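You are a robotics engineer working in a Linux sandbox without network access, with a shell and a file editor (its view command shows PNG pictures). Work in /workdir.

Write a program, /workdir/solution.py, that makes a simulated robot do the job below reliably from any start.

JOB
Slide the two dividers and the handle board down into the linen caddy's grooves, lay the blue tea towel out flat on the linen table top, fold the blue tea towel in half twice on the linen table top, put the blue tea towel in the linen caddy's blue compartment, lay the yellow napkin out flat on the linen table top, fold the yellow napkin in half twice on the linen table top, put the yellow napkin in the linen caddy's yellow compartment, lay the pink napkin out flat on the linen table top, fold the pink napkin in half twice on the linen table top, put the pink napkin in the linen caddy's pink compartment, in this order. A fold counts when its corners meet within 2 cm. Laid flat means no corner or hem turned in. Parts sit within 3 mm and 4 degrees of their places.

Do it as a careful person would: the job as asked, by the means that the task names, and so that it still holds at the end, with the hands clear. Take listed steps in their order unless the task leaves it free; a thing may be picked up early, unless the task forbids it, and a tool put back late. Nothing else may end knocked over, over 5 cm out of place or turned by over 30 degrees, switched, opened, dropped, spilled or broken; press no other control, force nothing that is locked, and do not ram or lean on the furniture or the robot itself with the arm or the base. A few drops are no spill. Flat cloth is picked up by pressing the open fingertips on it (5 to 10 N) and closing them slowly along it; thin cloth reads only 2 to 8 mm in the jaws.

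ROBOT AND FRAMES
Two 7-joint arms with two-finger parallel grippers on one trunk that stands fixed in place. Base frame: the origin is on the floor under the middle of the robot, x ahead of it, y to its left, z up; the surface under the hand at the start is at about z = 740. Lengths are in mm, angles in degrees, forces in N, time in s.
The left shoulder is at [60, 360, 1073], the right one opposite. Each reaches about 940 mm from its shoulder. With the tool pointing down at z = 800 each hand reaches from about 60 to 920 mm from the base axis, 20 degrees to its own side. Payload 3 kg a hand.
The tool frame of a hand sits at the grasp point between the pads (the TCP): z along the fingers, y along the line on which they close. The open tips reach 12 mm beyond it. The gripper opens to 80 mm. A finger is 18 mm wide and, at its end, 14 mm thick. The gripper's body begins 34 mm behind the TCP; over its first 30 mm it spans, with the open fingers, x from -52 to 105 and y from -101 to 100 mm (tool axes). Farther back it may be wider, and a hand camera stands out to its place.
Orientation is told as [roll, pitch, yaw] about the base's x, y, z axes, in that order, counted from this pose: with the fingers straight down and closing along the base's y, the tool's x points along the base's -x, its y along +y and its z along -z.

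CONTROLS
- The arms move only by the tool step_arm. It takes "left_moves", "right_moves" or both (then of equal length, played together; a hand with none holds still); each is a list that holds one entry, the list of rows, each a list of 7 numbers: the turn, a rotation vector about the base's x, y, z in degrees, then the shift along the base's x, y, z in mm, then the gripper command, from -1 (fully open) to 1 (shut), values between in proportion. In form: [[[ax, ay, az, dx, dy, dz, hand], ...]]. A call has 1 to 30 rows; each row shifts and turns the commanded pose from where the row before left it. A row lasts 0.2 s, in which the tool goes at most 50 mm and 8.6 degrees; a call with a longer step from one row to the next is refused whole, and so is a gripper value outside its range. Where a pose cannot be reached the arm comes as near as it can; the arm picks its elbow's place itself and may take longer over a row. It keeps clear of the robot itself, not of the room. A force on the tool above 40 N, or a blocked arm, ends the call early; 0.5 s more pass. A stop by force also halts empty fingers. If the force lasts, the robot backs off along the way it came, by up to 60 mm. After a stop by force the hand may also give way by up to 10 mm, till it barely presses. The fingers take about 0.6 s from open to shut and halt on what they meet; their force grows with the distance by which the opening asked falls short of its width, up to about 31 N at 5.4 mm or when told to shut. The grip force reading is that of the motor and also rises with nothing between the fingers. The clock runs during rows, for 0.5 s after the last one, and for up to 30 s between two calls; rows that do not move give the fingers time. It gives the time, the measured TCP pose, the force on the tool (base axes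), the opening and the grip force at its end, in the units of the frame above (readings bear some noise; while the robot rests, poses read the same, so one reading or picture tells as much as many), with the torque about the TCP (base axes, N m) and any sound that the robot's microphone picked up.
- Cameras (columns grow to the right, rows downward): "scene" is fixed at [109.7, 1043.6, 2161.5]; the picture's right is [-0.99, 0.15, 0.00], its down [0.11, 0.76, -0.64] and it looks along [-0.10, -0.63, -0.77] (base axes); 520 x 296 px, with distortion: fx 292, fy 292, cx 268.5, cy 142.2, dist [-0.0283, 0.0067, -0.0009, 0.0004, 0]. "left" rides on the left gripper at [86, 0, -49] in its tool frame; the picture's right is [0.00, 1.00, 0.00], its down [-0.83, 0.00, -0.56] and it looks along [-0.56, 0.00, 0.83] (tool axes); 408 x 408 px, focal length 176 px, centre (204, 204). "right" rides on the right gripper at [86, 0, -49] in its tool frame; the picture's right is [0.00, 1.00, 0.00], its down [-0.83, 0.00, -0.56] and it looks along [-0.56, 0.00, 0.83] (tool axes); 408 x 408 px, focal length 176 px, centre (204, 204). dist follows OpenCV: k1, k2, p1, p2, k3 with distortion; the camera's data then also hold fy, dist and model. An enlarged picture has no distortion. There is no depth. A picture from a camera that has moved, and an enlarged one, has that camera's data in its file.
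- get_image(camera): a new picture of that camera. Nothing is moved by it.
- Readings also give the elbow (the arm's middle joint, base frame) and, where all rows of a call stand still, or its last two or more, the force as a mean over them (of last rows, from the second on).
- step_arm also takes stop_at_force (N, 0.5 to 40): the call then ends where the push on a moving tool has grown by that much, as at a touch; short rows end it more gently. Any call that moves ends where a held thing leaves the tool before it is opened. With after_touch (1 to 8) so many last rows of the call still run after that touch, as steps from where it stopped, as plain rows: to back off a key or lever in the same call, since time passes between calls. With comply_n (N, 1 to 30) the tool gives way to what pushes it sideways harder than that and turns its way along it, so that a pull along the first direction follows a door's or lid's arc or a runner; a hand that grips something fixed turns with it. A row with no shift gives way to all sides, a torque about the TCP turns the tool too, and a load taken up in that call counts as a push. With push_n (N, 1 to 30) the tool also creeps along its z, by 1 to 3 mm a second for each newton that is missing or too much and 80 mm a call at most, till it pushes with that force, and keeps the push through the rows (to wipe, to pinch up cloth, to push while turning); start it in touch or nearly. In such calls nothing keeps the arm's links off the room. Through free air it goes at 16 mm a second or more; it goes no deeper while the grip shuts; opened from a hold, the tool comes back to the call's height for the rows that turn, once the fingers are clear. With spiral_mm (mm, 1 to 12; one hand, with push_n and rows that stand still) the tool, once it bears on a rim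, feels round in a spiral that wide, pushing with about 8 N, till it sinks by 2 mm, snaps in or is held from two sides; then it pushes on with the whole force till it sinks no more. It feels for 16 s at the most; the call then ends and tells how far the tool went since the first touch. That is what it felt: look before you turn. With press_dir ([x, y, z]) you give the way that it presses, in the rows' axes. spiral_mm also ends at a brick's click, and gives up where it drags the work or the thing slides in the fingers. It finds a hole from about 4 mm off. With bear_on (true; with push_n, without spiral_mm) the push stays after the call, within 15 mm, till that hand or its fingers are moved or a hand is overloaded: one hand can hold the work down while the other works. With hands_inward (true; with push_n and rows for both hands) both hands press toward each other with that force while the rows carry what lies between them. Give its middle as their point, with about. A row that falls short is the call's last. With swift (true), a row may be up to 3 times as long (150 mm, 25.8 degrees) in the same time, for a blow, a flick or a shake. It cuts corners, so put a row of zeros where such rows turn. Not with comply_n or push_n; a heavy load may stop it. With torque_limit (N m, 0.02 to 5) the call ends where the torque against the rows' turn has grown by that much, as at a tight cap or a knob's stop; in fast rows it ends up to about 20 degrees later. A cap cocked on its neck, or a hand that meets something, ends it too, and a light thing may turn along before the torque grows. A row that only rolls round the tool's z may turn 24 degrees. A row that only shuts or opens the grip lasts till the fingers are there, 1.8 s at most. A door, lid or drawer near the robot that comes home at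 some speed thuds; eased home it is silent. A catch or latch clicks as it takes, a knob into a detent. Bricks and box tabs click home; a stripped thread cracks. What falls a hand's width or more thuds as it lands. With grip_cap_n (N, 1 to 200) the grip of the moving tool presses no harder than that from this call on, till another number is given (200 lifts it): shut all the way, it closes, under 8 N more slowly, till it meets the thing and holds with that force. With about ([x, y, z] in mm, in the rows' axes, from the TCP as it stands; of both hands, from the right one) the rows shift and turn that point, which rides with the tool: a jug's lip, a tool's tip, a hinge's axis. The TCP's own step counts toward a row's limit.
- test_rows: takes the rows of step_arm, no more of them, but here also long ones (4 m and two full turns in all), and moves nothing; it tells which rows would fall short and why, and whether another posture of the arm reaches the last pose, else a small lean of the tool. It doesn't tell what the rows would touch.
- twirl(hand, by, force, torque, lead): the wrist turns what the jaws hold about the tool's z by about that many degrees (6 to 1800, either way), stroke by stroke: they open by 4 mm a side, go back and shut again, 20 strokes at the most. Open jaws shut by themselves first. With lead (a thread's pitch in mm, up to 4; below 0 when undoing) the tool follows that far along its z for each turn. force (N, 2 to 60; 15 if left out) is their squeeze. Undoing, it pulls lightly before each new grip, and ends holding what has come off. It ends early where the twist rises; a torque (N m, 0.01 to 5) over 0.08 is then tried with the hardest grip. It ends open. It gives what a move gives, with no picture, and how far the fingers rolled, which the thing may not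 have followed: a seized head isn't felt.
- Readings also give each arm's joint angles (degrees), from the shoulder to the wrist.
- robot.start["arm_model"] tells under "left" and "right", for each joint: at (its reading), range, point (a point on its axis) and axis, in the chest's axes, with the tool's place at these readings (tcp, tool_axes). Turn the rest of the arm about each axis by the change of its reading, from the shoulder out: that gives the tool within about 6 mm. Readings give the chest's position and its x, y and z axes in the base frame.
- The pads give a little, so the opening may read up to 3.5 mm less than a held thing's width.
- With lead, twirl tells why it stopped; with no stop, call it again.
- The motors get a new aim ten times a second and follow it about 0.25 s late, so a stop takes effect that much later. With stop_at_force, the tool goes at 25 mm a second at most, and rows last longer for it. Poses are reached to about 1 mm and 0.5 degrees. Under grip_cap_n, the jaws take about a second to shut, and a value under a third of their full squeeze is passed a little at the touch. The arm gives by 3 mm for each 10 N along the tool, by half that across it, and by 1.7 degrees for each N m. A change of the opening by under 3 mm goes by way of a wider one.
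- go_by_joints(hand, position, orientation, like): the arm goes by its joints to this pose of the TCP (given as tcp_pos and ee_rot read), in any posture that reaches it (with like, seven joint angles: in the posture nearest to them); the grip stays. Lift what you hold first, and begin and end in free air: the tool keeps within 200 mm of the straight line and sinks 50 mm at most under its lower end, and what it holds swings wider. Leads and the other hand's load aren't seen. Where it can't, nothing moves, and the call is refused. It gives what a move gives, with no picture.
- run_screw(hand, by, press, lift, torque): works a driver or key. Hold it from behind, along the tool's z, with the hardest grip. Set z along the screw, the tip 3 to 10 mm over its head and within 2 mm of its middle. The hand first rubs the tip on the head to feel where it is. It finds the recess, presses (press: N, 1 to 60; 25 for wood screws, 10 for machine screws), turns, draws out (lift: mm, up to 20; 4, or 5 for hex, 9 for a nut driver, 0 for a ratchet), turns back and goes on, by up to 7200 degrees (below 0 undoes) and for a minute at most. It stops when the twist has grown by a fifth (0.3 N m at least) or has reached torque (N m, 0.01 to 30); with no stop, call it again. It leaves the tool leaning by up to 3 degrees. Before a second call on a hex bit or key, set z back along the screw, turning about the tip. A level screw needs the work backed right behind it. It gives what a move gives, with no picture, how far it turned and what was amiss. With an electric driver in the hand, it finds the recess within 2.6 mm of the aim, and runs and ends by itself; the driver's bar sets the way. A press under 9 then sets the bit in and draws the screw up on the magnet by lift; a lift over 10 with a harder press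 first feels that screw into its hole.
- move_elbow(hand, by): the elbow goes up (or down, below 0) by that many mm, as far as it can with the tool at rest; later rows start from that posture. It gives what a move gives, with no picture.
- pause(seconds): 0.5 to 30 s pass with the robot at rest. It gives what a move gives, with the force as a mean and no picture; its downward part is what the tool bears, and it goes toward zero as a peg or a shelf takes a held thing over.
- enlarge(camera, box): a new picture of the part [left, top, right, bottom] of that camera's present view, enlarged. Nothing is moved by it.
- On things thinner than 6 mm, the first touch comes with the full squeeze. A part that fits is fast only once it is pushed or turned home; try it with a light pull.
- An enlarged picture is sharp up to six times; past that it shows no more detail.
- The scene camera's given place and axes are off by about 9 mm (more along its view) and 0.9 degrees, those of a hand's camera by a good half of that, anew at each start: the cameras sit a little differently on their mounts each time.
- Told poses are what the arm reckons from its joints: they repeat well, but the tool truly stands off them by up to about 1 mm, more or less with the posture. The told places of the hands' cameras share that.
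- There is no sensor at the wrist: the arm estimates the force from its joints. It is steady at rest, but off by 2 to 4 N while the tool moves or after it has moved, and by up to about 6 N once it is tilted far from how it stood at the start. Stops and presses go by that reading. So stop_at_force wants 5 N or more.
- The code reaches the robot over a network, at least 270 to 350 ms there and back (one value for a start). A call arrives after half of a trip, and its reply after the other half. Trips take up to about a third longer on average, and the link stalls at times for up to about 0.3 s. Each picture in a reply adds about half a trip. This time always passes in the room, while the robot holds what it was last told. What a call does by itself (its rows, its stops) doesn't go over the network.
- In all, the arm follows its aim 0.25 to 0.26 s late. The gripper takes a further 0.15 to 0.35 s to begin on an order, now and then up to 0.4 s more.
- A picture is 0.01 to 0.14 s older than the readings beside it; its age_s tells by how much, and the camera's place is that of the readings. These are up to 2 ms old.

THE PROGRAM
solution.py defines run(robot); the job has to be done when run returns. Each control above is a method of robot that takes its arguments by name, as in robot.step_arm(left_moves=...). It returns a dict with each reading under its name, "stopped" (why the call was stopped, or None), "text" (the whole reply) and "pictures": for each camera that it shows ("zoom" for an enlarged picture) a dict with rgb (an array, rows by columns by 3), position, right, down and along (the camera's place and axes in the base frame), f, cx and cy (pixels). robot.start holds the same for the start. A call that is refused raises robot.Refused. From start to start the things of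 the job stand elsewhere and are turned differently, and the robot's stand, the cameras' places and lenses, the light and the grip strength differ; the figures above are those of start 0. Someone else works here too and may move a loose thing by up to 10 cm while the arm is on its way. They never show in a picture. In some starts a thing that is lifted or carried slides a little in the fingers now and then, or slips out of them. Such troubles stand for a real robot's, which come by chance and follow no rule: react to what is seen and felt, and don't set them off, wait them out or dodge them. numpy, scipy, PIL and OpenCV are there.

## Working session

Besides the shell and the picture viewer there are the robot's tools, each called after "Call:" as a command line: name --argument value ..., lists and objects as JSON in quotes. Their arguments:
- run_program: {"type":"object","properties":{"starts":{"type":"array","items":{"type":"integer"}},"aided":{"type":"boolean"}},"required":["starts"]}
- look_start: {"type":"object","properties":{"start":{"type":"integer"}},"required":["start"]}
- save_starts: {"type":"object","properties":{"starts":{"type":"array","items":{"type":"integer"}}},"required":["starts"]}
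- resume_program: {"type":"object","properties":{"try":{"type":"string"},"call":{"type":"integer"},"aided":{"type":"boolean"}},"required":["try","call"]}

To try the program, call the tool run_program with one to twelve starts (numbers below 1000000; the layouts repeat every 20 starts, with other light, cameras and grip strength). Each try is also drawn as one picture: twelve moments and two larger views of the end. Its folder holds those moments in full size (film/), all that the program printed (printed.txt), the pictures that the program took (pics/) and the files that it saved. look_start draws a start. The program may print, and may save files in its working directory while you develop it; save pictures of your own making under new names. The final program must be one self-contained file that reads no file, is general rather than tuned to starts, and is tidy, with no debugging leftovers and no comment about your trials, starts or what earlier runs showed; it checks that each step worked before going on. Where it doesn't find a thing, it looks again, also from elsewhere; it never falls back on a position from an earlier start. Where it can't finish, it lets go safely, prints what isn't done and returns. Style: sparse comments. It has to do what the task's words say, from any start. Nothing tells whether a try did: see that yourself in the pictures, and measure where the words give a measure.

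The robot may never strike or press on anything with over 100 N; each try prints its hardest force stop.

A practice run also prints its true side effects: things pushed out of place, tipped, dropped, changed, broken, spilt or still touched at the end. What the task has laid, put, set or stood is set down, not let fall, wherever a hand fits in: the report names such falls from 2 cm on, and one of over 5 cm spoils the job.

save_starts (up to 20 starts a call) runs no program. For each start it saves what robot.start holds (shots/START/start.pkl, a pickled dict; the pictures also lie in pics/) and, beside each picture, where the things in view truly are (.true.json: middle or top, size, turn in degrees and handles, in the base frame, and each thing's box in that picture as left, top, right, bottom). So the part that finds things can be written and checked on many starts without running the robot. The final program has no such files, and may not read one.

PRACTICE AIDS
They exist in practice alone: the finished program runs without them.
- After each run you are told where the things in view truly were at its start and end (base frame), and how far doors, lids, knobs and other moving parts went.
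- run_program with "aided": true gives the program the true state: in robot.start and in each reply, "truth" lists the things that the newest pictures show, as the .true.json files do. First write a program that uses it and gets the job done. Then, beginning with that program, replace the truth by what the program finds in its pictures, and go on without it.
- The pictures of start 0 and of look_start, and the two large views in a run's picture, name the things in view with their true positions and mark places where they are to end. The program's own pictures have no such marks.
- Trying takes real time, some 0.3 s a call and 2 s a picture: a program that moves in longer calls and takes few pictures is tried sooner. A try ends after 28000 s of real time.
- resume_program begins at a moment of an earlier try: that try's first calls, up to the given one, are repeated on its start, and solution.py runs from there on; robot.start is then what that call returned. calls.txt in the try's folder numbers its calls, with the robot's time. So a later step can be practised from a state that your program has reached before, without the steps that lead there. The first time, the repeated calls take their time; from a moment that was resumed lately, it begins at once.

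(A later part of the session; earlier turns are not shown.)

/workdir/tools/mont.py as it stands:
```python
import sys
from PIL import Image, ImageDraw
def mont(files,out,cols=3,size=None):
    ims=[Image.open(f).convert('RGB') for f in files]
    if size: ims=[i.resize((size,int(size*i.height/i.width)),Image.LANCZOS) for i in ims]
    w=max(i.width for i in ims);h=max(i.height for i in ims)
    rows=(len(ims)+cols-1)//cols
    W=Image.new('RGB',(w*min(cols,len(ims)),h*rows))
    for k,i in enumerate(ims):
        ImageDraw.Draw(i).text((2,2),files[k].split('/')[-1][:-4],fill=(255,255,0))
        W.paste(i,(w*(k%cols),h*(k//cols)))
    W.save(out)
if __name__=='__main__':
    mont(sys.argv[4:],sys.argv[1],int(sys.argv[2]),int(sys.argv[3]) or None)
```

Call:
run_program --starts '[20,21,22,23,24,26,28,29]' --aided true

```text
start 20: the program ran to its end; ended at 94 s after 47 calls; force stops 0; side effects: ln towel is still touched; picture: runs/006_start20/film.png
truly, at the start (base frame, mm): caddy handle board middle [809.0, -18.0, 780.0], turned -91.0 degrees; white divider middle [733.0, -16.0, 765.0], turned -91.0 degrees; white divider middle [771.0, -17.0, 765.0], turned -91.0 degrees; blue tea towel middle [599.0, 7.0, 757.0], its own corners [[565.0, 61.0, 741.0], [482.0, -31.0, 741.0], [678.0, -35.0, 741.0], [622.0, 133.0, 741.0]], 40% lying open; linen table top top [724.0, -11.0, 740.0], turned -90.0 degrees; linen caddy's blue compartment top [676.0, -395.0, 748.0], turned -90.0 degrees; yellow napkin middle [493.0, 292.0, 757.0], its own corners [[410.0, 374.0, 744.0], [403.0, 261.0, 741.0], [506.0, 206.0, 741.0], [608.0, 329.0, 744.0]], 34% lying open; linen caddy's yellow compartment top [510.0, -395.0, 748.0], turned -90.0 degrees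; pink napkin middle [717.0, 392.0, 756.0], its own corners [[726.0, 502.0, 741.0], [744.0, 440.0, 741.0], [769.0, 370.0, 751.0], [646.0, 418.0, 741.0]], 29% lying open; linen caddy's pink compartment top [842.0, -395.0, 748.0], turned -90.0 degrees; linen caddy middle [676.0, -395.0, 779.0], turned -90.0 degrees; slotted holder middle [771.0, -17.0, 748.0], turned -91.0 degrees
truly, at the end (base frame, mm): caddy handle board middle [812.0, -18.0, 780.0], turned -91.0 degrees; white divider middle [593.0, -392.0, 785.0], turned -90.0 degrees; white divider middle [759.0, -396.0, 785.0], turned -90.0 degrees; blue tea towel middle [524.0, -29.0, 1099.0], its own corners [[500.0, -39.0, 947.0], [514.0, -33.0, 1261.0], [521.0, -43.0, 1098.0], [568.0, -26.0, 885.0]], 15% lying open; linen table top top [724.0, -11.0, 740.0], turned -90.0 degrees; linen caddy's blue compartment top [676.0, -394.0, 748.0], turned -90.0 degrees; yellow napkin middle [493.0, 292.0, 757.0], its own corners [[410.0, 374.0, 744.0], [403.0, 261.0, 741.0], [506.0, 206.0, 741.0], [608.0, 329.0, 744.0]], 34% lying open; linen caddy's yellow compartment top [510.0, -394.0, 748.0], turned -90.0 degrees; pink napkin middle [717.0, 392.0, 756.0], its own corners [[726.0, 502.0, 741.0], [744.0, 440.0, 741.0], [769.0, 370.0, 751.0], [646.0, 418.0, 741.0]], 29% lying open; linen caddy's pink compartment top [842.0, -394.0, 748.0], turned -90.0 degrees

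start 21: the program ran to its end; ended at 113 s after 61 calls; force stops 0; side effects: ln towel is still touched; picture: runs/006_start21/film.png
truly, at the start (base frame, mm): caddy handle board middle [721.0, -40.0, 780.0], turned -78.0 degrees; white divider middle [646.0, -56.0, 765.0], turned -78.0 degrees; white divider middle [684.0, -48.0, 765.0], turned -78.0 degrees; blue tea towel middle [499.0, 57.0, 756.0], its own corners [[465.0, 111.0, 741.0], [382.0, 19.0, 741.0], [577.0, 15.0, 741.0], [522.0, 183.0, 741.0]], 40% lying open; linen table top top [624.0, 39.0, 740.0], turned -90.0 degrees; linen caddy's blue compartment top [576.0, -345.0, 748.0], turned -90.0 degrees; yellow napkin middle [414.0, 425.0, 755.0], its own corners [[342.0, 514.0, 741.0], [320.0, 363.0, 741.0], [446.0, 358.0, 744.0], [522.0, 471.0, 743.0]], 36% lying open; linen caddy's yellow compartment top [410.0, -345.0, 748.0], turned -90.0 degrees; pink napkin middle [687.0, 335.0, 755.0], its own corners [[675.0, 449.0, 741.0], [702.0, 384.0, 741.0], [739.0, 240.0, 741.0], [637.0, 362.0, 741.0]], 31% lying open; linen caddy's pink compartment top [742.0, -345.0, 748.0], turned -90.0 degrees; slotted holder middle [684.0, -48.0, 748.0], turned -78.0 degrees; linen caddy middle [576.0, -345.0, 779.0], turned -90.0 degrees; caddy leaflet middle [868.0, 100.0, 873.0], turned -90.0 degrees
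truly, at the end (base frame, mm): caddy handle board middle [326.0, -340.0, 800.0], turned -90.0 degrees; white divider middle [492.0, -341.0, 768.0], turned -90.0 degrees; white divider middle [659.0, -343.0, 768.0], turned -91.0 degrees; blue tea towel middle [430.0, 71.0, 1170.0], its own corners [[406.0, 42.0, 1100.0], [408.0, 29.0, 1264.0], [409.0, 5.0, 1070.0], [427.0, 106.0, 1001.0]], 13% lying open; linen table top top [624.0, 39.0, 740.0], turned -90.0 degrees; linen caddy's blue compartment top [575.0, -342.0, 748.0], turned -91.0 degrees; yellow napkin middle [414.0, 425.0, 755.0], its own corners [[342.0, 514.0, 741.0], [320.0, 363.0, 741.0], [446.0, 358.0, 744.0], [522.0, 471.0, 743.0]], 36% lying open; linen caddy's yellow compartment top [409.0, -340.0, 748.0], turned -91.0 degrees; pink napkin middle [687.0, 335.0, 755.0], its own corners [[675.0, 449.0, 741.0], [702.0, 384.0, 741.0], [739.0, 240.0, 741.0], [637.0, 362.0, 741.0]], 31% lying open; linen caddy's pink compartment top [741.0, -344.0, 748.0], turned -91.0 degrees

start 22: the program ran to its end; ended at 106 s after 61 calls; force stops 0; side effects: ln towel is still touched; picture: runs/006_start22/film.png
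truly, at the start (base frame, mm): caddy handle board middle [761.0, -163.0, 780.0], turned -87.0 degrees; white divider middle [685.0, -168.0, 765.0], turned -87.0 degrees; white divider middle [723.0, -165.0, 765.0], turned -87.0 degrees; blue tea towel middle [549.0, -43.0, 756.0], its own corners [[515.0, 11.0, 741.0], [432.0, -81.0, 741.0], [628.0, -85.0, 741.0], [572.0, 83.0, 741.0]], 40% lying open; linen table top top [674.0, -61.0, 740.0], turned -90.0 degrees; linen caddy's blue compartment top [626.0, -445.0, 748.0], turned -90.0 degrees; yellow napkin middle [473.0, 366.0, 758.0], its own corners [[395.0, 448.0, 756.0], [368.0, 342.0, 741.0], [467.0, 281.0, 742.0], [596.0, 398.0, 744.0]], 34% lying open; linen caddy's yellow compartment top [460.0, -445.0, 748.0], turned -90.0 degrees; pink napkin middle [706.0, 338.0, 756.0], its own corners [[730.0, 447.0, 741.0], [712.0, 367.0, 742.0], [751.0, 246.0, 742.0], [647.0, 366.0, 741.0]], 29% lying open; linen caddy's pink compartment top [792.0, -445.0, 748.0], turned -90.0 degrees; linen caddy middle [626.0, -445.0, 779.0], turned -90.0 degrees; slotted holder middle [723.0, -165.0, 748.0], turned -87.0 degrees; caddy leaflet middle [927.0, -23.0, 873.0], turned -90.0 degrees
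truly, at the end (base frame, mm): caddy handle board middle [377.0, -445.0, 783.0], turned -90.0 degrees; white divider middle [544.0, -444.0, 768.0], turned -90.0 degrees; white divider middle [710.0, -445.0, 768.0], turned -90.0 degrees; blue tea towel middle [477.0, -29.0, 1171.0], its own corners [[460.0, -58.0, 1096.0], [457.0, -72.0, 1264.0], [469.0, -96.0, 1069.0], [466.0, 2.0, 1002.0]], 13% lying open; linen table top top [674.0, -61.0, 740.0], turned -90.0 degrees; linen caddy's blue compartment top [626.0, -445.0, 748.0], turned -90.0 degrees; yellow napkin middle [473.0, 366.0, 758.0], its own corners [[395.0, 448.0, 756.0], [368.0, 342.0, 741.0], [467.0, 281.0, 742.0], [596.0, 398.0, 744.0]], 34% lying open; linen caddy's yellow compartment top [460.0, -445.0, 748.0], turned -90.0 degrees; pink napkin middle [706.0, 338.0, 756.0], its own corners [[730.0, 447.0, 741.0], [712.0, 367.0, 742.0], [751.0, 246.0, 742.0], [647.0, 366.0, 741.0]], 29% lying open; linen caddy's pink compartment top [792.0, -445.0, 748.0], turned -90.0 degrees

start 23: the program ran to its end; ended at 105 s after 61 calls; force stops 0; side effects: ln towel is still touched; picture: runs/006_start23/film.png
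truly, at the start (base frame, mm): caddy handle board middle [770.0, -61.0, 780.0], turned -94.0 degrees; white divider middle [694.0, -56.0, 765.0], turned -94.0 degrees; white divider middle [732.0, -58.0, 765.0], turned -94.0 degrees; blue tea towel middle [550.0, 7.0, 756.0], its own corners [[515.0, 61.0, 741.0], [432.0, -31.0, 741.0], [628.0, -35.0, 741.0], [572.0, 133.0, 741.0]], 41% lying open; linen table top top [674.0, -11.0, 740.0], turned -90.0 degrees; linen caddy's blue compartment top [626.0, -395.0, 748.0], turned -90.0 degrees; yellow napkin middle [450.0, 342.0, 759.0], its own corners [[358.0, 393.0, 742.0], [382.0, 285.0, 741.0], [484.0, 239.0, 741.0], [574.0, 393.0, 742.0]], 36% lying open; linen caddy's yellow compartment top [460.0, -395.0, 748.0], turned -90.0 degrees; pink napkin middle [726.0, 360.0, 756.0], its own corners [[712.0, 459.0, 741.0], [735.0, 400.0, 741.0], [736.0, 332.0, 780.0], [658.0, 409.0, 741.0]], 30% lying open; linen caddy's pink compartment top [792.0, -395.0, 748.0], turned -90.0 degrees; slotted holder middle [732.0, -58.0, 748.0], turned -94.0 degrees; linen caddy middle [626.0, -395.0, 779.0], turned -90.0 degrees; caddy leaflet middle [918.0, 50.0, 873.0], turned -90.0 degrees
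truly, at the end (base frame, mm): caddy handle board middle [376.0, -391.0, 800.0], turned -90.0 degrees; white divider middle [542.0, -390.0, 768.0], turned -91.0 degrees; white divider middle [708.0, -393.0, 768.0], turned -91.0 degrees; blue tea towel middle [474.0, -7.0, 1047.0], its own corners [[468.0, -50.0, 917.0], [474.0, -30.0, 1285.0], [453.0, 1.0, 1037.0], [495.0, 36.0, 833.0]], 16% lying open; linen table top top [674.0, -11.0, 740.0], turned -90.0 degrees; linen caddy's blue compartment top [625.0, -392.0, 748.0], turned -91.0 degrees; yellow napkin middle [450.0, 342.0, 759.0], its own corners [[358.0, 393.0, 742.0], [382.0, 285.0, 741.0], [484.0, 239.0, 741.0], [574.0, 393.0, 742.0]], 36% lying open; pink napkin middle [726.0, 360.0, 756.0], its own corners [[712.0, 459.0, 741.0], [735.0, 400.0, 741.0], [736.0, 332.0, 780.0], [658.0, 409.0, 741.0]], 30% lying open; linen caddy's pink compartment top [791.0, -393.0, 748.0], turned -91.0 degrees

start 24: the program ran to its end; ended at 116 s after 61 calls; force stops 0; side effects: ln towel is still touched; picture: runs/006_start24/film.png
truly, at the start (base frame, mm): caddy handle board middle [771.0, -183.0, 780.0], turned -86.0 degrees; white divider middle [695.0, -188.0, 765.0], turned -86.0 degrees; white divider middle [733.0, -186.0, 765.0], turned -86.0 degrees; blue tea towel middle [550.0, -93.0, 756.0], its own corners [[515.0, -39.0, 741.0], [432.0, -131.0, 741.0], [628.0, -135.0, 741.0], [572.0, 33.0, 741.0]], 41% lying open; linen table top top [674.0, -111.0, 740.0], turned -90.0 degrees; linen caddy's blue compartment top [626.0, -495.0, 748.0], turned -90.0 degrees; yellow napkin middle [477.0, 221.0, 757.0], its own corners [[418.0, 308.0, 741.0], [379.0, 180.0, 741.0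], [504.0, 148.0, 741.0], [598.0, 246.0, 741.0]], 31% lying open; linen caddy's yellow compartment top [460.0, -495.0, 748.0], turned -90.0 degrees; pink napkin middle [741.0, 259.0, 757.0], its own corners [[762.0, 385.0, 769.0], [744.0, 314.0, 741.0], [786.0, 149.0, 741.0], [654.0, 245.0, 741.0]], 32% lying open; linen caddy's pink compartment top [792.0, -495.0, 748.0], turned -90.0 degrees; slotted holder middle [733.0, -186.0, 748.0], turned -86.0 degrees; linen caddy middle [626.0, -495.0, 779.0], turned -90.0 degrees
truly, at the end (base frame, mm): caddy handle board middle [377.0, -495.0, 783.0], turned -90.0 degrees; white divider middle [543.0, -495.0, 768.0], turned -90.0 degrees; white divider middle [709.0, -494.0, 768.0], turned -90.0 degrees; blue tea towel middle [476.0, -114.0, 1150.0], its own corners [[471.0, -137.0, 1095.0], [472.0, -109.0, 1272.0], [455.0, -152.0, 1098.0], [473.0, -47.0, 961.0]], 16% lying open; linen table top top [674.0, -111.0, 740.0], turned -90.0 degrees; linen caddy's blue compartment top [626.0, -495.0, 748.0], turned -90.0 degrees; yellow napkin middle [477.0, 221.0, 757.0], its own corners [[418.0, 308.0, 741.0], [379.0, 180.0, 741.0], [504.0, 148.0, 741.0], [598.0, 246.0, 741.0]], 31% lying open; linen caddy's yellow compartment top [460.0, -495.0, 748.0], turned -90.0 degrees; pink napkin middle [741.0, 259.0, 757.0], its own corners [[762.0, 385.0, 769.0], [744.0, 314.0, 741.0], [786.0, 149.0, 741.0], [654.0, 245.0, 741.0]], 32% lying open; linen caddy's pink compartment top [792.0, -495.0, 748.0], turned -90.0 degrees

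start 26: the program ran to its end; ended at 106 s after 61 calls; force stops 0; side effects: ln caddy was pushed out of place; ln towel is still touched; picture: runs/006_start26/film.png
truly, at the start (base frame, mm): caddy handle board middle [770.0, -195.0, 780.0], turned -98.0 degrees; white divider middle [695.0, -184.0, 765.0], turned -98.0 degrees; white divider middle [732.0, -190.0, 765.0], turned -98.0 degrees; blue tea towel middle [550.0, -93.0, 756.0], its own corners [[515.0, -39.0, 741.0], [432.0, -131.0, 741.0], [628.0, -135.0, 741.0], [572.0, 33.0, 741.0]], 41% lying open; linen table top top [674.0, -111.0, 740.0], turned -90.0 degrees; linen caddy's blue compartment top [626.0, -495.0, 748.0], turned -90.0 degrees; yellow napkin middle [457.0, 201.0, 758.0], its own corners [[362.0, 270.0, 763.0], [369.0, 144.0, 741.0], [490.0, 135.0, 744.0], [544.0, 285.0, 742.0]], 34% lying open; linen caddy's yellow compartment top [460.0, -495.0, 748.0], turned -90.0 degrees; pink napkin middle [725.0, 251.0, 757.0], its own corners [[764.0, 358.0, 743.0], [742.0, 293.0, 741.0], [707.0, 106.0, 741.0], [652.0, 273.0, 741.0]], 33% lying open; linen caddy's pink compartment top [792.0, -495.0, 748.0], turned -90.0 degrees; linen caddy middle [626.0, -495.0, 779.0], turned -90.0 degrees; slotted holder middle [732.0, -190.0, 748.0], turned -98.0 degrees
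truly, at the end (base frame, mm): caddy handle board middle [378.0, -489.0, 808.0], turned -90.0 degrees; white divider middle [370.0, -559.0, 786.0], turned -88.0 degrees; white divider middle [538.0, -550.0, 785.0], turned -88.0 degrees; blue tea towel middle [483.0, -125.0, 1092.0], its own corners [[486.0, -184.0, 938.0], [467.0, -128.0, 1267.0], [479.0, -132.0, 1098.0], [507.0, -82.0, 882.0]], 14% lying open; linen table top top [674.0, -111.0, 740.0], turned -90.0 degrees; linen caddy's blue compartment top [454.0, -556.0, 748.0], turned -88.0 degrees; yellow napkin middle [457.0, 201.0, 758.0], its own corners [[362.0, 270.0, 763.0], [369.0, 144.0, 741.0], [490.0, 135.0, 744.0], [544.0, 285.0, 742.0]], 34% lying open; linen caddy's yellow compartment top [288.0, -563.0, 748.0], turned -88.0 degrees; pink napkin middle [725.0, 251.0, 757.0], its own corners [[764.0, 358.0, 743.0], [742.0, 293.0, 741.0], [707.0, 106.0, 741.0], [652.0, 273.0, 741.0]], 33% lying open; linen caddy's pink compartment top [619.0, -549.0, 748.0], turned -88.0 degrees

start 28: the program ran to its end; ended at 109 s after 61 calls; force stops 0; side effects: ln towel is still touched; picture: runs/006_start28/film.png
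truly, at the start (base frame, mm): caddy handle board middle [787.0, -100.0, 780.0], turned -89.0 degrees; white divider middle [711.0, -101.0, 765.0], turned -89.0 degrees; white divider middle [749.0, -100.0, 765.0], turned -89.0 degrees; blue tea towel middle [550.0, 7.0, 756.0], its own corners [[515.0, 61.0, 741.0], [432.0, -31.0, 741.0], [628.0, -35.0, 741.0], [572.0, 133.0, 741.0]], 41% lying open; linen table top top [674.0, -11.0, 740.0], turned -90.0 degrees; linen caddy's blue compartment top [626.0, -395.0, 748.0], turned -90.0 degrees; yellow napkin middle [453.0, 332.0, 758.0], its own corners [[382.0, 415.0, 743.0], [359.0, 297.0, 741.0], [455.0, 259.0, 744.0], [570.0, 369.0, 745.0]], 34% lying open; linen caddy's yellow compartment top [460.0, -395.0, 748.0], turned -90.0 degrees; pink napkin middle [717.0, 392.0, 757.0], its own corners [[744.0, 501.0, 749.0], [724.0, 430.0, 741.0], [716.0, 244.0, 741.0], [649.0, 431.0, 741.0]], 36% lying open; linen caddy's pink compartment top [792.0, -395.0, 748.0], turned -90.0 degrees
truly, at the end (base frame, mm): caddy handle board middle [377.0, -394.0, 783.0], turned -90.0 degrees; white divider middle [506.0, -397.0, 768.0], turned -72.0 degrees; white divider middle [709.0, -395.0, 768.0], turned -90.0 degrees; blue tea towel middle [484.0, 17.0, 1165.0], its own corners [[456.0, 6.0, 1094.0], [459.0, -20.0, 1264.0], [443.0, -34.0, 1070.0], [489.0, 52.0, 991.0]], 13% lying open; linen table top top [674.0, -11.0, 740.0], turned -90.0 degrees; linen caddy's blue compartment top [626.0, -394.0, 748.0], turned -90.0 degrees; yellow napkin middle [453.0, 332.0, 758.0], its own corners [[382.0, 415.0, 743.0], [359.0, 297.0, 741.0], [455.0, 259.0, 744.0], [570.0, 369.0, 745.0]], 34% lying open; linen caddy's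 yellow compartment top [460.0, -394.0, 748.0], turned -90.0 degrees; pink napkin middle [717.0, 392.0, 757.0], its own corners [[744.0, 501.0, 749.0], [724.0, 430.0, 741.0], [716.0, 244.0, 741.0], [649.0, 431.0, 741.0]], 36% lying open; linen caddy's pink compartment top [792.0, -395.0, 748.0], turned -90.0 degrees

start 29: the program ran to its end; ended at 109 s after 61 calls; force stops 0; side effects: ln towel is still touched; picture: runs/006_start29/film.png
truly, at the start (base frame, mm): caddy handle board middle [671.0, 31.0, 780.0], turned -88.0 degrees; white divider middle [595.0, 29.0, 765.0], turned -88.0 degrees; white divider middle [633.0, 30.0, 765.0], turned -88.0 degrees; blue tea towel middle [450.0, 157.0, 756.0], its own corners [[415.0, 211.0, 741.0], [332.0, 119.0, 741.0], [528.0, 114.0, 741.0], [472.0, 283.0, 741.0]], 41% lying open; linen table top top [574.0, 139.0, 740.0], turned -90.0 degrees; linen caddy's blue compartment top [526.0, -245.0, 748.0], turned -90.0 degrees; yellow napkin middle [358.0, 530.0, 757.0], its own corners [[260.0, 586.0, 741.0], [296.0, 460.0, 741.0], [401.0, 467.0, 741.0], [465.0, 592.0, 746.0]], 32% lying open; linen caddy's yellow compartment top [360.0, -245.0, 748.0], turned -90.0 degrees; pink napkin middle [622.0, 498.0, 756.0], its own corners [[675.0, 606.0, 753.0], [643.0, 555.0, 741.0], [635.0, 372.0, 741.0], [567.0, 533.0, 741.0]], 29% lying open; linen caddy's pink compartment top [692.0, -245.0, 748.0], turned -90.0 degrees; slotted holder middle [633.0, 30.0, 748.0], turned -88.0 degrees; linen caddy middle [526.0, -245.0, 779.0], turned -90.0 degrees; caddy leaflet middle [818.0, 200.0, 873.0], turned -90.0 degrees
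truly, at the end (base frame, mm): caddy handle board middle [302.0, -237.0, 801.0], turned -90.0 degrees; white divider middle [443.0, -244.0, 768.0], turned -90.0 degrees; white divider middle [609.0, -245.0, 768.0], turned -90.0 degrees; blue tea towel middle [382.0, 115.0, 1091.0], its own corners [[346.0, 113.0, 933.0], [373.0, 144.0, 1272.0], [369.0, 109.0, 1096.0], [420.0, 93.0, 880.0]], 15% lying open; linen table top top [574.0, 139.0, 740.0], turned -90.0 degrees; linen caddy's blue compartment top [526.0, -245.0, 748.0], turned -90.0 degrees; yellow napkin middle [358.0, 530.0, 757.0], its own corners [[260.0, 586.0, 741.0], [296.0, 460.0, 741.0], [401.0, 467.0, 741.0], [465.0, 592.0, 746.0]], 32% lying open; linen caddy's yellow compartment top [360.0, -245.0, 748.0], turned -90.0 degrees; pink napkin middle [622.0, 498.0, 756.0], its own corners [[675.0, 606.0, 753.0], [643.0, 555.0, 741.0], [635.0, 372.0, 741.0], [567.0, 533.0, 741.0]], 29% lying open; linen caddy's pink compartment top [692.0, -245.0, 748.0], turned -90.0 degrees
```

```bash
cd /workdir; for d in runs/006*; do echo $d; grep -v -E "TEXT|\] at |shut|over right|changed by" $d/log.txt | sed -e "s/white divider/D/g; s/caddy handle board/H/g; s/\.0//g" | cut -c1-200; done
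```

```text
runs/006_start20
[  36] [('H', [809, -18, 780], -91, 0), ('D', [593, -395, 813], -90, 1), ('D', [771, -17, 765], -91, 0)]
[  38] down right t=31.1 p=[ 593.  -444.9  818.5] r=[-0.3, -0.1, 89.8] f=[-1.9  1.4 -0.2] w=5.4 g=35.7
[  43] down right t=33.6 p=[ 593.3 -445.6  798.3] r=[-0.3, -0.4, 89.8] f=[-0.7  0.1 -0.1] w=5.4 g=36.8
[  66] [('H', [812, -18, 780], -91, 5), ('D', [593, -392, 785], -90, 8), ('D', [759, -394, 811], -90, 0)]
[  68] down right t=52.6 p=[ 759.3 -445.   820.3] r=[0, 0.3, 89.9] f=[-1.6  0.   1.3] w=5.1 g=36
[  71] down right t=54.5 p=[ 759.3 -443.9  815.8] r=[0.1, 0.1, 89.9] f=[-1.4  0.9 -0.1] w=5.1 g=36.1
[  76] skip [808.1 -68.  780. ]
[  94] pressed right t=73 p=[503.3 -20.5 755.9] r=[-0.4, 0, 120.9] f=[-0.9 -0.3  4.9] w=40.3 g=0
[ 121] closed right t=85 p=[503.8 -19.5 756.2] r=[-0.4, 0.1, 120.7] f=[-0.8  2.1  7.5] w=3.5 g=12.5
[ 138] up 1 right t=90 p=[ 521.9  -11.1 1287.2] r=[0, -0.3, 90.4] f=[-2.1  0.7 -1. ] w=3.2 g=11
[ 148] [[502, -41, 947], [514, -33, 1261], [521, -44, 1098], [568, -27, 885]] dist [314.3   0.  163.5 379.9] [ -8.  -21.7 -25.9]
runs/006_start21
[  36] [('H', [721, -40, 780], -78, 0), ('D', [494, -345, 812], -90, 0), ('D', [684, -48, 765], -78, 0)]
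[  38] down right t=30.4 p=[ 493.2 -394.8  819.5] r=[-0.1, 0.2, 90.2] f=[-0.9 -0.1  1.8] w=5.3 g=37.9
[  43] down right t=33.6 p=[ 492.9 -394.9  786.6] r=[-0.2, 0.1, 90.1] f=[-1.1 -0.7  1.2] w=5.3 g=38.2
[  65] [('H', [723, -39, 780], -78, 5), ('D', [493, -346, 768], -90, 0), ('D', [659, -345, 812], -90, 1)]
[  68] down right t=52.1 p=[ 658.9 -395.   820. ] r=[0.3, -0.2, 89.7] f=[0.1 0.3 1.3] w=5.3 g=38.2
[  72] down right t=54.9 p=[ 659.  -395.3  786.5] r=[-0.1, 0.2, 89.8] f=[-0.4  0.8  3.8] w=5.3 g=38.7
[  99] [('H', [327, -344, 829], -90, 0), ('D', [493, -346, 768], -90, 0), ('D', [659, -345, 768], -90, 0)]
[ 102] down right t=75.9 p=[ 327.1 -395.5  844.3] r=[0, 0, 90.2] f=[ 0.5 -0.6  1.5] w=5.5 g=38.3
[ 107] down right t=78.7 p=[ 326.1 -394.7  820.4] r=[0.2, 0, 90.1] f=[-2.1  0.9 -0.4] w=5.5 g=37.6
[ 127] pressed right t=95.6 p=[403.6  31.3 756.5] r=[-0.1, 0.1, 30.9] f=[-0.8  0.2  0.9] w=39.6 g=0
[ 144] closed right t=102.7 p=[403.8  31.5 755.5] r=[-0.2, 0.2, 30.8] f=[-0.8 -1.1  6.2] w=4.2 g=12.7
[ 162] up 0 right t=108 p=[ 422.5   38.2 1287.8] r=[0.2, 0.1, 90.1] f=[-0.4  0.2 -0.7] w=4.2 g=12.6
[ 174] [[407, 42, 1100], [408, 29, 1264], [409, 5, 1070], [427, 106, 1001]] dist [164.5   0.  195.5 274.7] [-14.5  -9.4 -23.6]
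runs/006_start22
[  33] [('H', [761, -163, 780], -87, 0), ('D', [543, -445, 810], -90, 2), ('D', [723, -165, 765], -87, 0)]
[  36] down right t=30.8 p=[ 543.3 -495.2  819.3] r=[0.2, 0.2, 90.5] f=[0.9 1.5 0.2] w=5.1 g=42.8
[  40] down right t=33.9 p=[ 543.2 -495.3  787.6] r=[-0.2, -0.3, 90] f=[0.3 1.9 0.5] w=5.1 g=42.1
[  64] [('H', [764, -163, 780], -87, 5), ('D', [544, -444, 768], -90, 0), ('D', [709, -445, 812], -90, 0)]
[  66] down right t=51.4 p=[ 709.2 -495.   818.5] r=[-0.1, 0.1, 89.7] f=[-0.1  1.   0.3] w=5.1 g=41.9
[  71] down right t=54.4 p=[ 709.2 -494.5  787.6] r=[-0.2, 0.1, 89.9] f=[-0.5 -0.1  2.1] w=5.1 g=43
[  95] [('H', [377, -445, 826], -90, 0), ('D', [544, -444, 768], -90, 0), ('D', [710, -445, 768], -90, 0)]
[  97] down right t=73.7 p=[ 377.1 -494.4  843.7] r=[0.1, 0.2, 90.1] f=[0.2 1.1 0. ] w=5.4 g=43.2
[ 101] down right t=76.7 p=[ 376.9 -495.   812.8] r=[0.2, 0.1, 90.2] f=[0.1 3.1 0.4] w=5.4 g=43.4
[ 123] pressed right t=93.2 p=[453.6 -68.1 755.2] r=[0, 0.1, 30.9] f=[-1.2  0.8  2.6] w=40.2 g=0.7
[ 133] closed right t=97.3 p=[454.  -68.2 755. ] r=[0, 0, 30.8] f=[-1.3 -0.2  7.9] w=3.8 g=43.4
[ 151] up 0 right t=102.3 p=[ 472.8  -61.3 1287.4] r=[0.3, -0.1, 90.1] f=[-0.4  0.6 -1.4] w=3.5 g=42.8
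[ 165] [[457, -58, 1096], [457, -72, 1264], [467, -95, 1069], [466, 2, 1002]] dist [168.6   0.  196.6 272.4] [-15.9 -10.3 -23.1]
runs/006_start23
[  36] [('H', [770, -61, 780], -94, 0), ('D', [542, -394, 811], -90, 0), ('D', [732, -58, 765], -94, 0)]
[  38] down right t=29.9 p=[ 543.7 -444.9  819.1] r=[0.1, -0.1, 90.1] f=[2.4 0.5 1. ] w=5.4 g=26
[  43] down right t=33 p=[ 543.2 -445.2  787.2] r=[0.1, 0.2, 90.1] f=[3.1 0.8 0.8] w=5.4 g=25.2
[  67] [('H', [770, -61, 780], -94, 0), ('D', [542, -394, 768], -90, 0), ('D', [708, -395, 812], -90, 0)]
[  70] down right t=51.2 p=[ 709.2 -444.6  819.1] r=[-0.1, -0.1, 90] f=[ 1.   0.7 -0.9] w=5.4 g=26
[  74] down right t=54 p=[ 709.4 -445.5  786.7] r=[0.2, 0.2, 90] f=[ 1.5 -0.2  0. ] w=5.4 g=25.8
[ 102] [('H', [376, -394, 827], -90, 1), ('D', [542, -394, 768], -90, 0), ('D', [708, -395, 768], -90, 0)]
[ 104] down right t=74 p=[ 376.4 -445.1  844.7] r=[-0.2, -0.2, 90.2] f=[ 2.1  0.5 -1.2] w=5.6 g=26.4
[ 109] down right t=76.7 p=[ 376.9 -445.3  820.8] r=[0, -0.3, 89.9] f=[ 1.8  0.6 -0.6] w=5.6 g=26.2
[ 127] pressed right t=92.7 p=[453.2 -17.4 755.6] r=[-0.4, 0, 30.5] f=[ 1.3 -0.7  8. ] w=39.8 g=0.6
[ 134] closed right t=95.3 p=[453.5 -16.5 756.7] r=[0, -0.3, 31.1] f=[1.  2.  6.7] w=7 g=16.1
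[ 145] up 0 right t=100.4 p=[ 473.9  -12.2 1286.4] r=[-0.3, 0.2, 89.8] f=[ 1.2  1.9 -3. ] w=2.2 g=3.3
[ 153] [[474, -50, 917], [474, -30, 1285], [456, 0, 1036], [492, 38, 833]] dist [368.5   0.  251.4 457.4] [  0.2 -17.8  -1. ]
runs/006_start24
[  37] [('H', [771, -183, 780], -86, 0), ('D', [543, -495, 811], -90, 1), ('D', [733, -186, 765], -86, 0)]
[  39] down right t=31.1 p=[ 543.1 -545.3  819.9] r=[-0.1, -0.1, 89.6] f=[ 0.4  1.6 -0.1] w=5 g=38.3
[  44] down right t=34.1 p=[ 543.2 -545.2  787.5] r=[0, 0.1, 90.2] f=[0.1 1.3 1.4] w=5 g=37.7
[  68] [('H', [774, -183, 780], -86, 5), ('D', [543, -495, 768], -90, 0), ('D', [709, -494, 813], -90, 1)]
[  71] down right t=52.6 p=[ 709.1 -545.7  818.8] r=[0.2, -0.1, 89.7] f=[-0.7  1.2  2.4] w=5.3 g=37.9
[  75] down right t=55.4 p=[ 709.7 -545.2  787.1] r=[0.2, -0.1, 90.2] f=[-0.1  2.8  3.8] w=5.3 g=37.9
[ 105] [('H', [377, -494, 827], -90, 0), ('D', [543, -495, 768], -90, 0), ('D', [709, -494, 768], -90, 0)]
[ 108] down right t=76.4 p=[ 377.1 -545.5  843.7] r=[-0.1, 0, 89.7] f=[-0.4  0.9  1. ] w=5.6 g=37.4
[ 113] down right t=79.5 p=[ 377.1 -545.4  812.1] r=[0.1, 0, 90] f=[1.5 1.  2.4] w=5.5 g=37.6
[ 137] pressed right t=98 p=[ 453.6 -118.9  757.9] r=[0, 0, 120.9] f=[0.1 0.1 3.3] w=39.5 g=0.1
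[ 156] closed right t=105.8 p=[ 454.  -118.6  757.2] r=[-0.3, 0, 121] f=[-0.7  0.7  7. ] w=3.6 g=16.4
[ 173] up 1 right t=111 p=[ 472.9 -111.7 1289.6] r=[0.5, 0, 89.9] f=[ 0.   0.3 -0.7] w=3.6 g=16.1
[ 185] [[475, -136, 1096], [472, -109, 1272], [456, -152, 1098], [469, -47, 962]] dist [178.1   0.  179.9 316.2] [ -1.1   2.5 -17.1]
runs/006_start26
[  35] [('H', [770, -195, 780], -98, 0), ('D', [543, -496, 812], -90, 1), ('D', [732, -190, 765], -98, 0)]
[  38] down right t=30.6 p=[ 543.4 -544.7  820. ] r=[0.1, 0.1, 90.4] f=[-1.3  0.8  5.2] w=5.3 g=33.9
[  42] down right t=32.6 p=[ 542.6 -543.6  809.4] r=[0.1, 0.1, 90.3] f=[-2.7  0.1 -4.4] w=5.3 g=33.8
[  63] [('H', [773, -196, 780], -98, 5), ('D', [542, -497, 786], -90, 6), ('D', [708, -494, 813], -90, 1)]
[  65] down right t=50.9 p=[ 709.1 -545.   818.8] r=[0.5, -0.5, 90.1] f=[-1.2  0.6  0.2] w=5.3 g=34.5
[  69] down right t=53.6 p=[ 709.3 -545.2  795.6] r=[-0.2, 0, 89.8] f=[-1.7 -0.8 -0.7] w=5.3 g=34.5
[  94] [('H', [377, -494, 828], -90, 1), ('D', [371, -559, 786], -88, 7), ('D', [539, -550, 785], -88, 8)]
[  96] down right t=73.2 p=[ 377.2 -545.4  844.6] r=[-0.1, -0.2, 90] f=[ 2.7 -1.4  2.2] w=5.6 g=34
[ 101] down right t=75.8 p=[ 377.1 -544.8  825. ] r=[0.1, -0.7, 90.2] f=[ 1.5 -1.4 -2.1] w=5.6 g=33.7
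[ 122] pressed right t=93.2 p=[ 454.4 -118.5  757.5] r=[-0.2, 0.1, 121.1] f=[-1.8 -1.4  1.8] w=39.6 g=0.1
[ 130] closed right t=96 p=[ 454.4 -117.9  756.9] r=[-0.3, -0.1, 121.1] f=[-0.2  0.   6.5] w=3.6 g=8.2
[ 144] up 1 right t=101.4 p=[ 473.3 -111.2 1287.8] r=[0.3, 0, 89.8] f=[-1.4 -0.5 -1.2] w=3.6 g=8
[ 153] [[488, -183, 938], [467, -128, 1267], [480, -131, 1098], [508, -82, 882]] dist [334.2   0.  169.5 389.9] [ -6.2 -16.7 -20.7]
runs/006_start28
[  35] [('H', [787, -100, 780], -89, 0), ('D', [543, -395, 812], -90, 1), ('D', [749, -100, 765], -89, 0)]
[  37] down right t=31.2 p=[ 542.3 -444.3  819.7] r=[0.1, -0.3, 90] f=[0.3 0.7 0. ] w=5.4 g=22.3
[  41] down right t=34.1 p=[ 543.2 -445.7  797.3] r=[0.1, -0.5, 89.9] f=[ 0.9  1.8 -0.6] w=5.4 g=21.9
[  65] [('H', [792, -100, 780], -89, 10), ('D', [543, -393, 785], -90, 8), ('D', [709, -395, 812], -90, 0)]
[  68] down right t=53.2 p=[ 708.6 -444.9  818.8] r=[0.3, -0.1, 89.7] f=[0.  0.6 0.6] w=5.4 g=22
[  72] down right t=56.1 p=[ 709.3 -444.8  786.7] r=[0.1, -0.3, 89.8] f=[0.9 0.  1.8] w=5.4 g=22.3
[ 103] [('H', [377, -394, 828], -90, 0), ('D', [506, -397, 768], -72, 0), ('D', [709, -395, 768], -90, 0)]
[ 105] down right t=76.5 p=[ 377.1 -445.   843.7] r=[0.1, -0.1, 90.1] f=[-0.5 -0.2  0.3] w=5.8 g=21.5
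[ 110] down right t=79.4 p=[ 377.4 -445.1  811.1] r=[0.1, 0.1, 90.1] f=[0.3 1.3 1.5] w=5.8 g=22
[ 131] pressed right t=96.2 p=[453.7 -17.9 755. ] r=[-0.6, -0.1, 30.9] f=[-1.3 -0.5  8.1] w=39.7 g=0.2
[ 139] closed right t=99.3 p=[453.7 -18.  755.4] r=[-0.5, -0.1, 30.8] f=[-0.2  1.   7.2] w=4.2 g=13.5
[ 155] up 0 right t=104.7 p=[ 474.8  -11.2 1288.1] r=[0.3, 0.3, 90.4] f=[ 1.4  0.2 -1.2] w=4 g=13.3
[ 167] [[458, 5, 1095], [459, -20, 1264], [444, -35, 1071], [490, 52, 991]] dist [170.8   0.  194.2 284. ] [-14.9  -9.3 -23.9]
runs/006_start29
[  34] [('H', [671, 31, 780], -88, 0), ('D', [443, -245, 813], -90, 0), ('D', [633, 30, 765], -88, 0)]
[  36] down right t=29.5 p=[ 443.8 -295.4  818.6] r=[-0.1, -0.3, 90] f=[0.5 1.2 0.7] w=5.3 g=34.9
[  42] down right t=32.4 p=[ 443.2 -294.6  786.1] r=[-0.2, 0.1, 90] f=[ 1.2 -0.1  0.8] w=5.3 g=34.6
[  66] [('H', [674, 31, 780], -88, 5), ('D', [443, -244, 768], -90, 0), ('D', [609, -245, 813], -90, 0)]
[  68] down right t=52.2 p=[ 609.5 -295.3  818.9] r=[-0.2, -0.3, 89.9] f=[ 0.3  0.3 -1.1] w=5.3 g=35.2
[  73] down right t=55.1 p=[ 608.6 -295.1  786.4] r=[0.2, 0.1, 90] f=[ 3.8 -1.  -0.7] w=5.3 g=35.5
[ 103] [('H', [305, -226, 831], -90, 0), ('D', [443, -244, 768], -90, 0), ('D', [609, -245, 768], -90, 0)]
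[ 105] down right t=76.1 p=[ 304.4 -277.1  859.3] r=[0.3, 0.1, 90.2] f=[ 0.6  0.3 -1.8] w=5.5 g=35.2
[ 108] down right t=78 p=[ 303.3 -278.4  854.9] r=[0.3, 0.1, 90.1] f=[ 0.2  0.8 -0.8] w=5.5 g=35.4
[ 131] pressed right t=94.1 p=[353.4 131.7 756.5] r=[-0.3, -0.3, 120.6] f=[-0.4  0.1  5.7] w=40.2 g=0.1
[ 146] closed right t=99.6 p=[353.2 132.  756.2] r=[-0.2, -0.3, 120.8] f=[-1.5  1.8  5.8] w=3.1 g=35.3
[ 161] up 1 right t=105 p=[ 373.8  139.2 1287.6] r=[0.4, 0.2, 90.2] f=[ 1.6  1.6 -3.4] w=2.9 g=35.1
[ 171] [[346, 112, 933], [373, 144, 1272], [369, 109, 1096], [420, 93, 880]] dist [341.6   0.  179.5 398.1] [ -0.6   4.8 -15.6]
```

```bash
cd /workdir; grep -h TEXT runs/006_start29/log.txt | grep -v "changed by" | cut -c1-300; ls runs/006_start23/*.png | xargs -n1 basename | tr '\n' ' '; python3 tools/mont.py view/a.png 5 330 runs/006_start23/p0[45678]*.png runs/006_start23/p1[3-9]*.png runs/006_start21/p1[89]*.png runs/006_start29/p1[89]*.png runs/006_start20/p15*.png
```

```text
[  98] TEXT ['right hand out of reach, approached as far as the arm can: row 22 (row 22: joint 4 at its end (1 is at the shoulder); short by 11.0 mm and 0.0 degrees)']
[ 100] TEXT ['right hand out of reach, approached as far as the arm can: row 1 (row 1: joint 4 at its end (1 is at the shoulder); short by 35.0 mm and 0.0 degrees)']
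[ 101] TEXT ['right hand out of reach, approached as far as the arm can: row 1 (row 1: joint 4 at its end (1 is at the shoulder); short by 34.0 mm and 0.0 degrees)']
[ 105] TEXT ['right hand out of reach, approached as far as the arm can: row 2 (row 2: joint 4 at its end (1 is at the shoulder); short by 5.0 mm and 0.0 degrees)']
[ 108] TEXT ['right hand out of reach, approached as far as the arm can: row 2 (row 2: joint 4 at its end (1 is at the shoulder); short by 6.0 mm and 0.0 degrees)']
film.png p01_cal.png p02_cal.png p03_cal.png p04_cal.png p05_pre.png p06_held.png p07_over.png p08_part.png p09_pre.png p10_held.png p11_over.png p12_part.png p13_pre.png p14_held.png p15_over.png p16_part.png p17_towel.png p18_pinched.png p19_hang.png 
```

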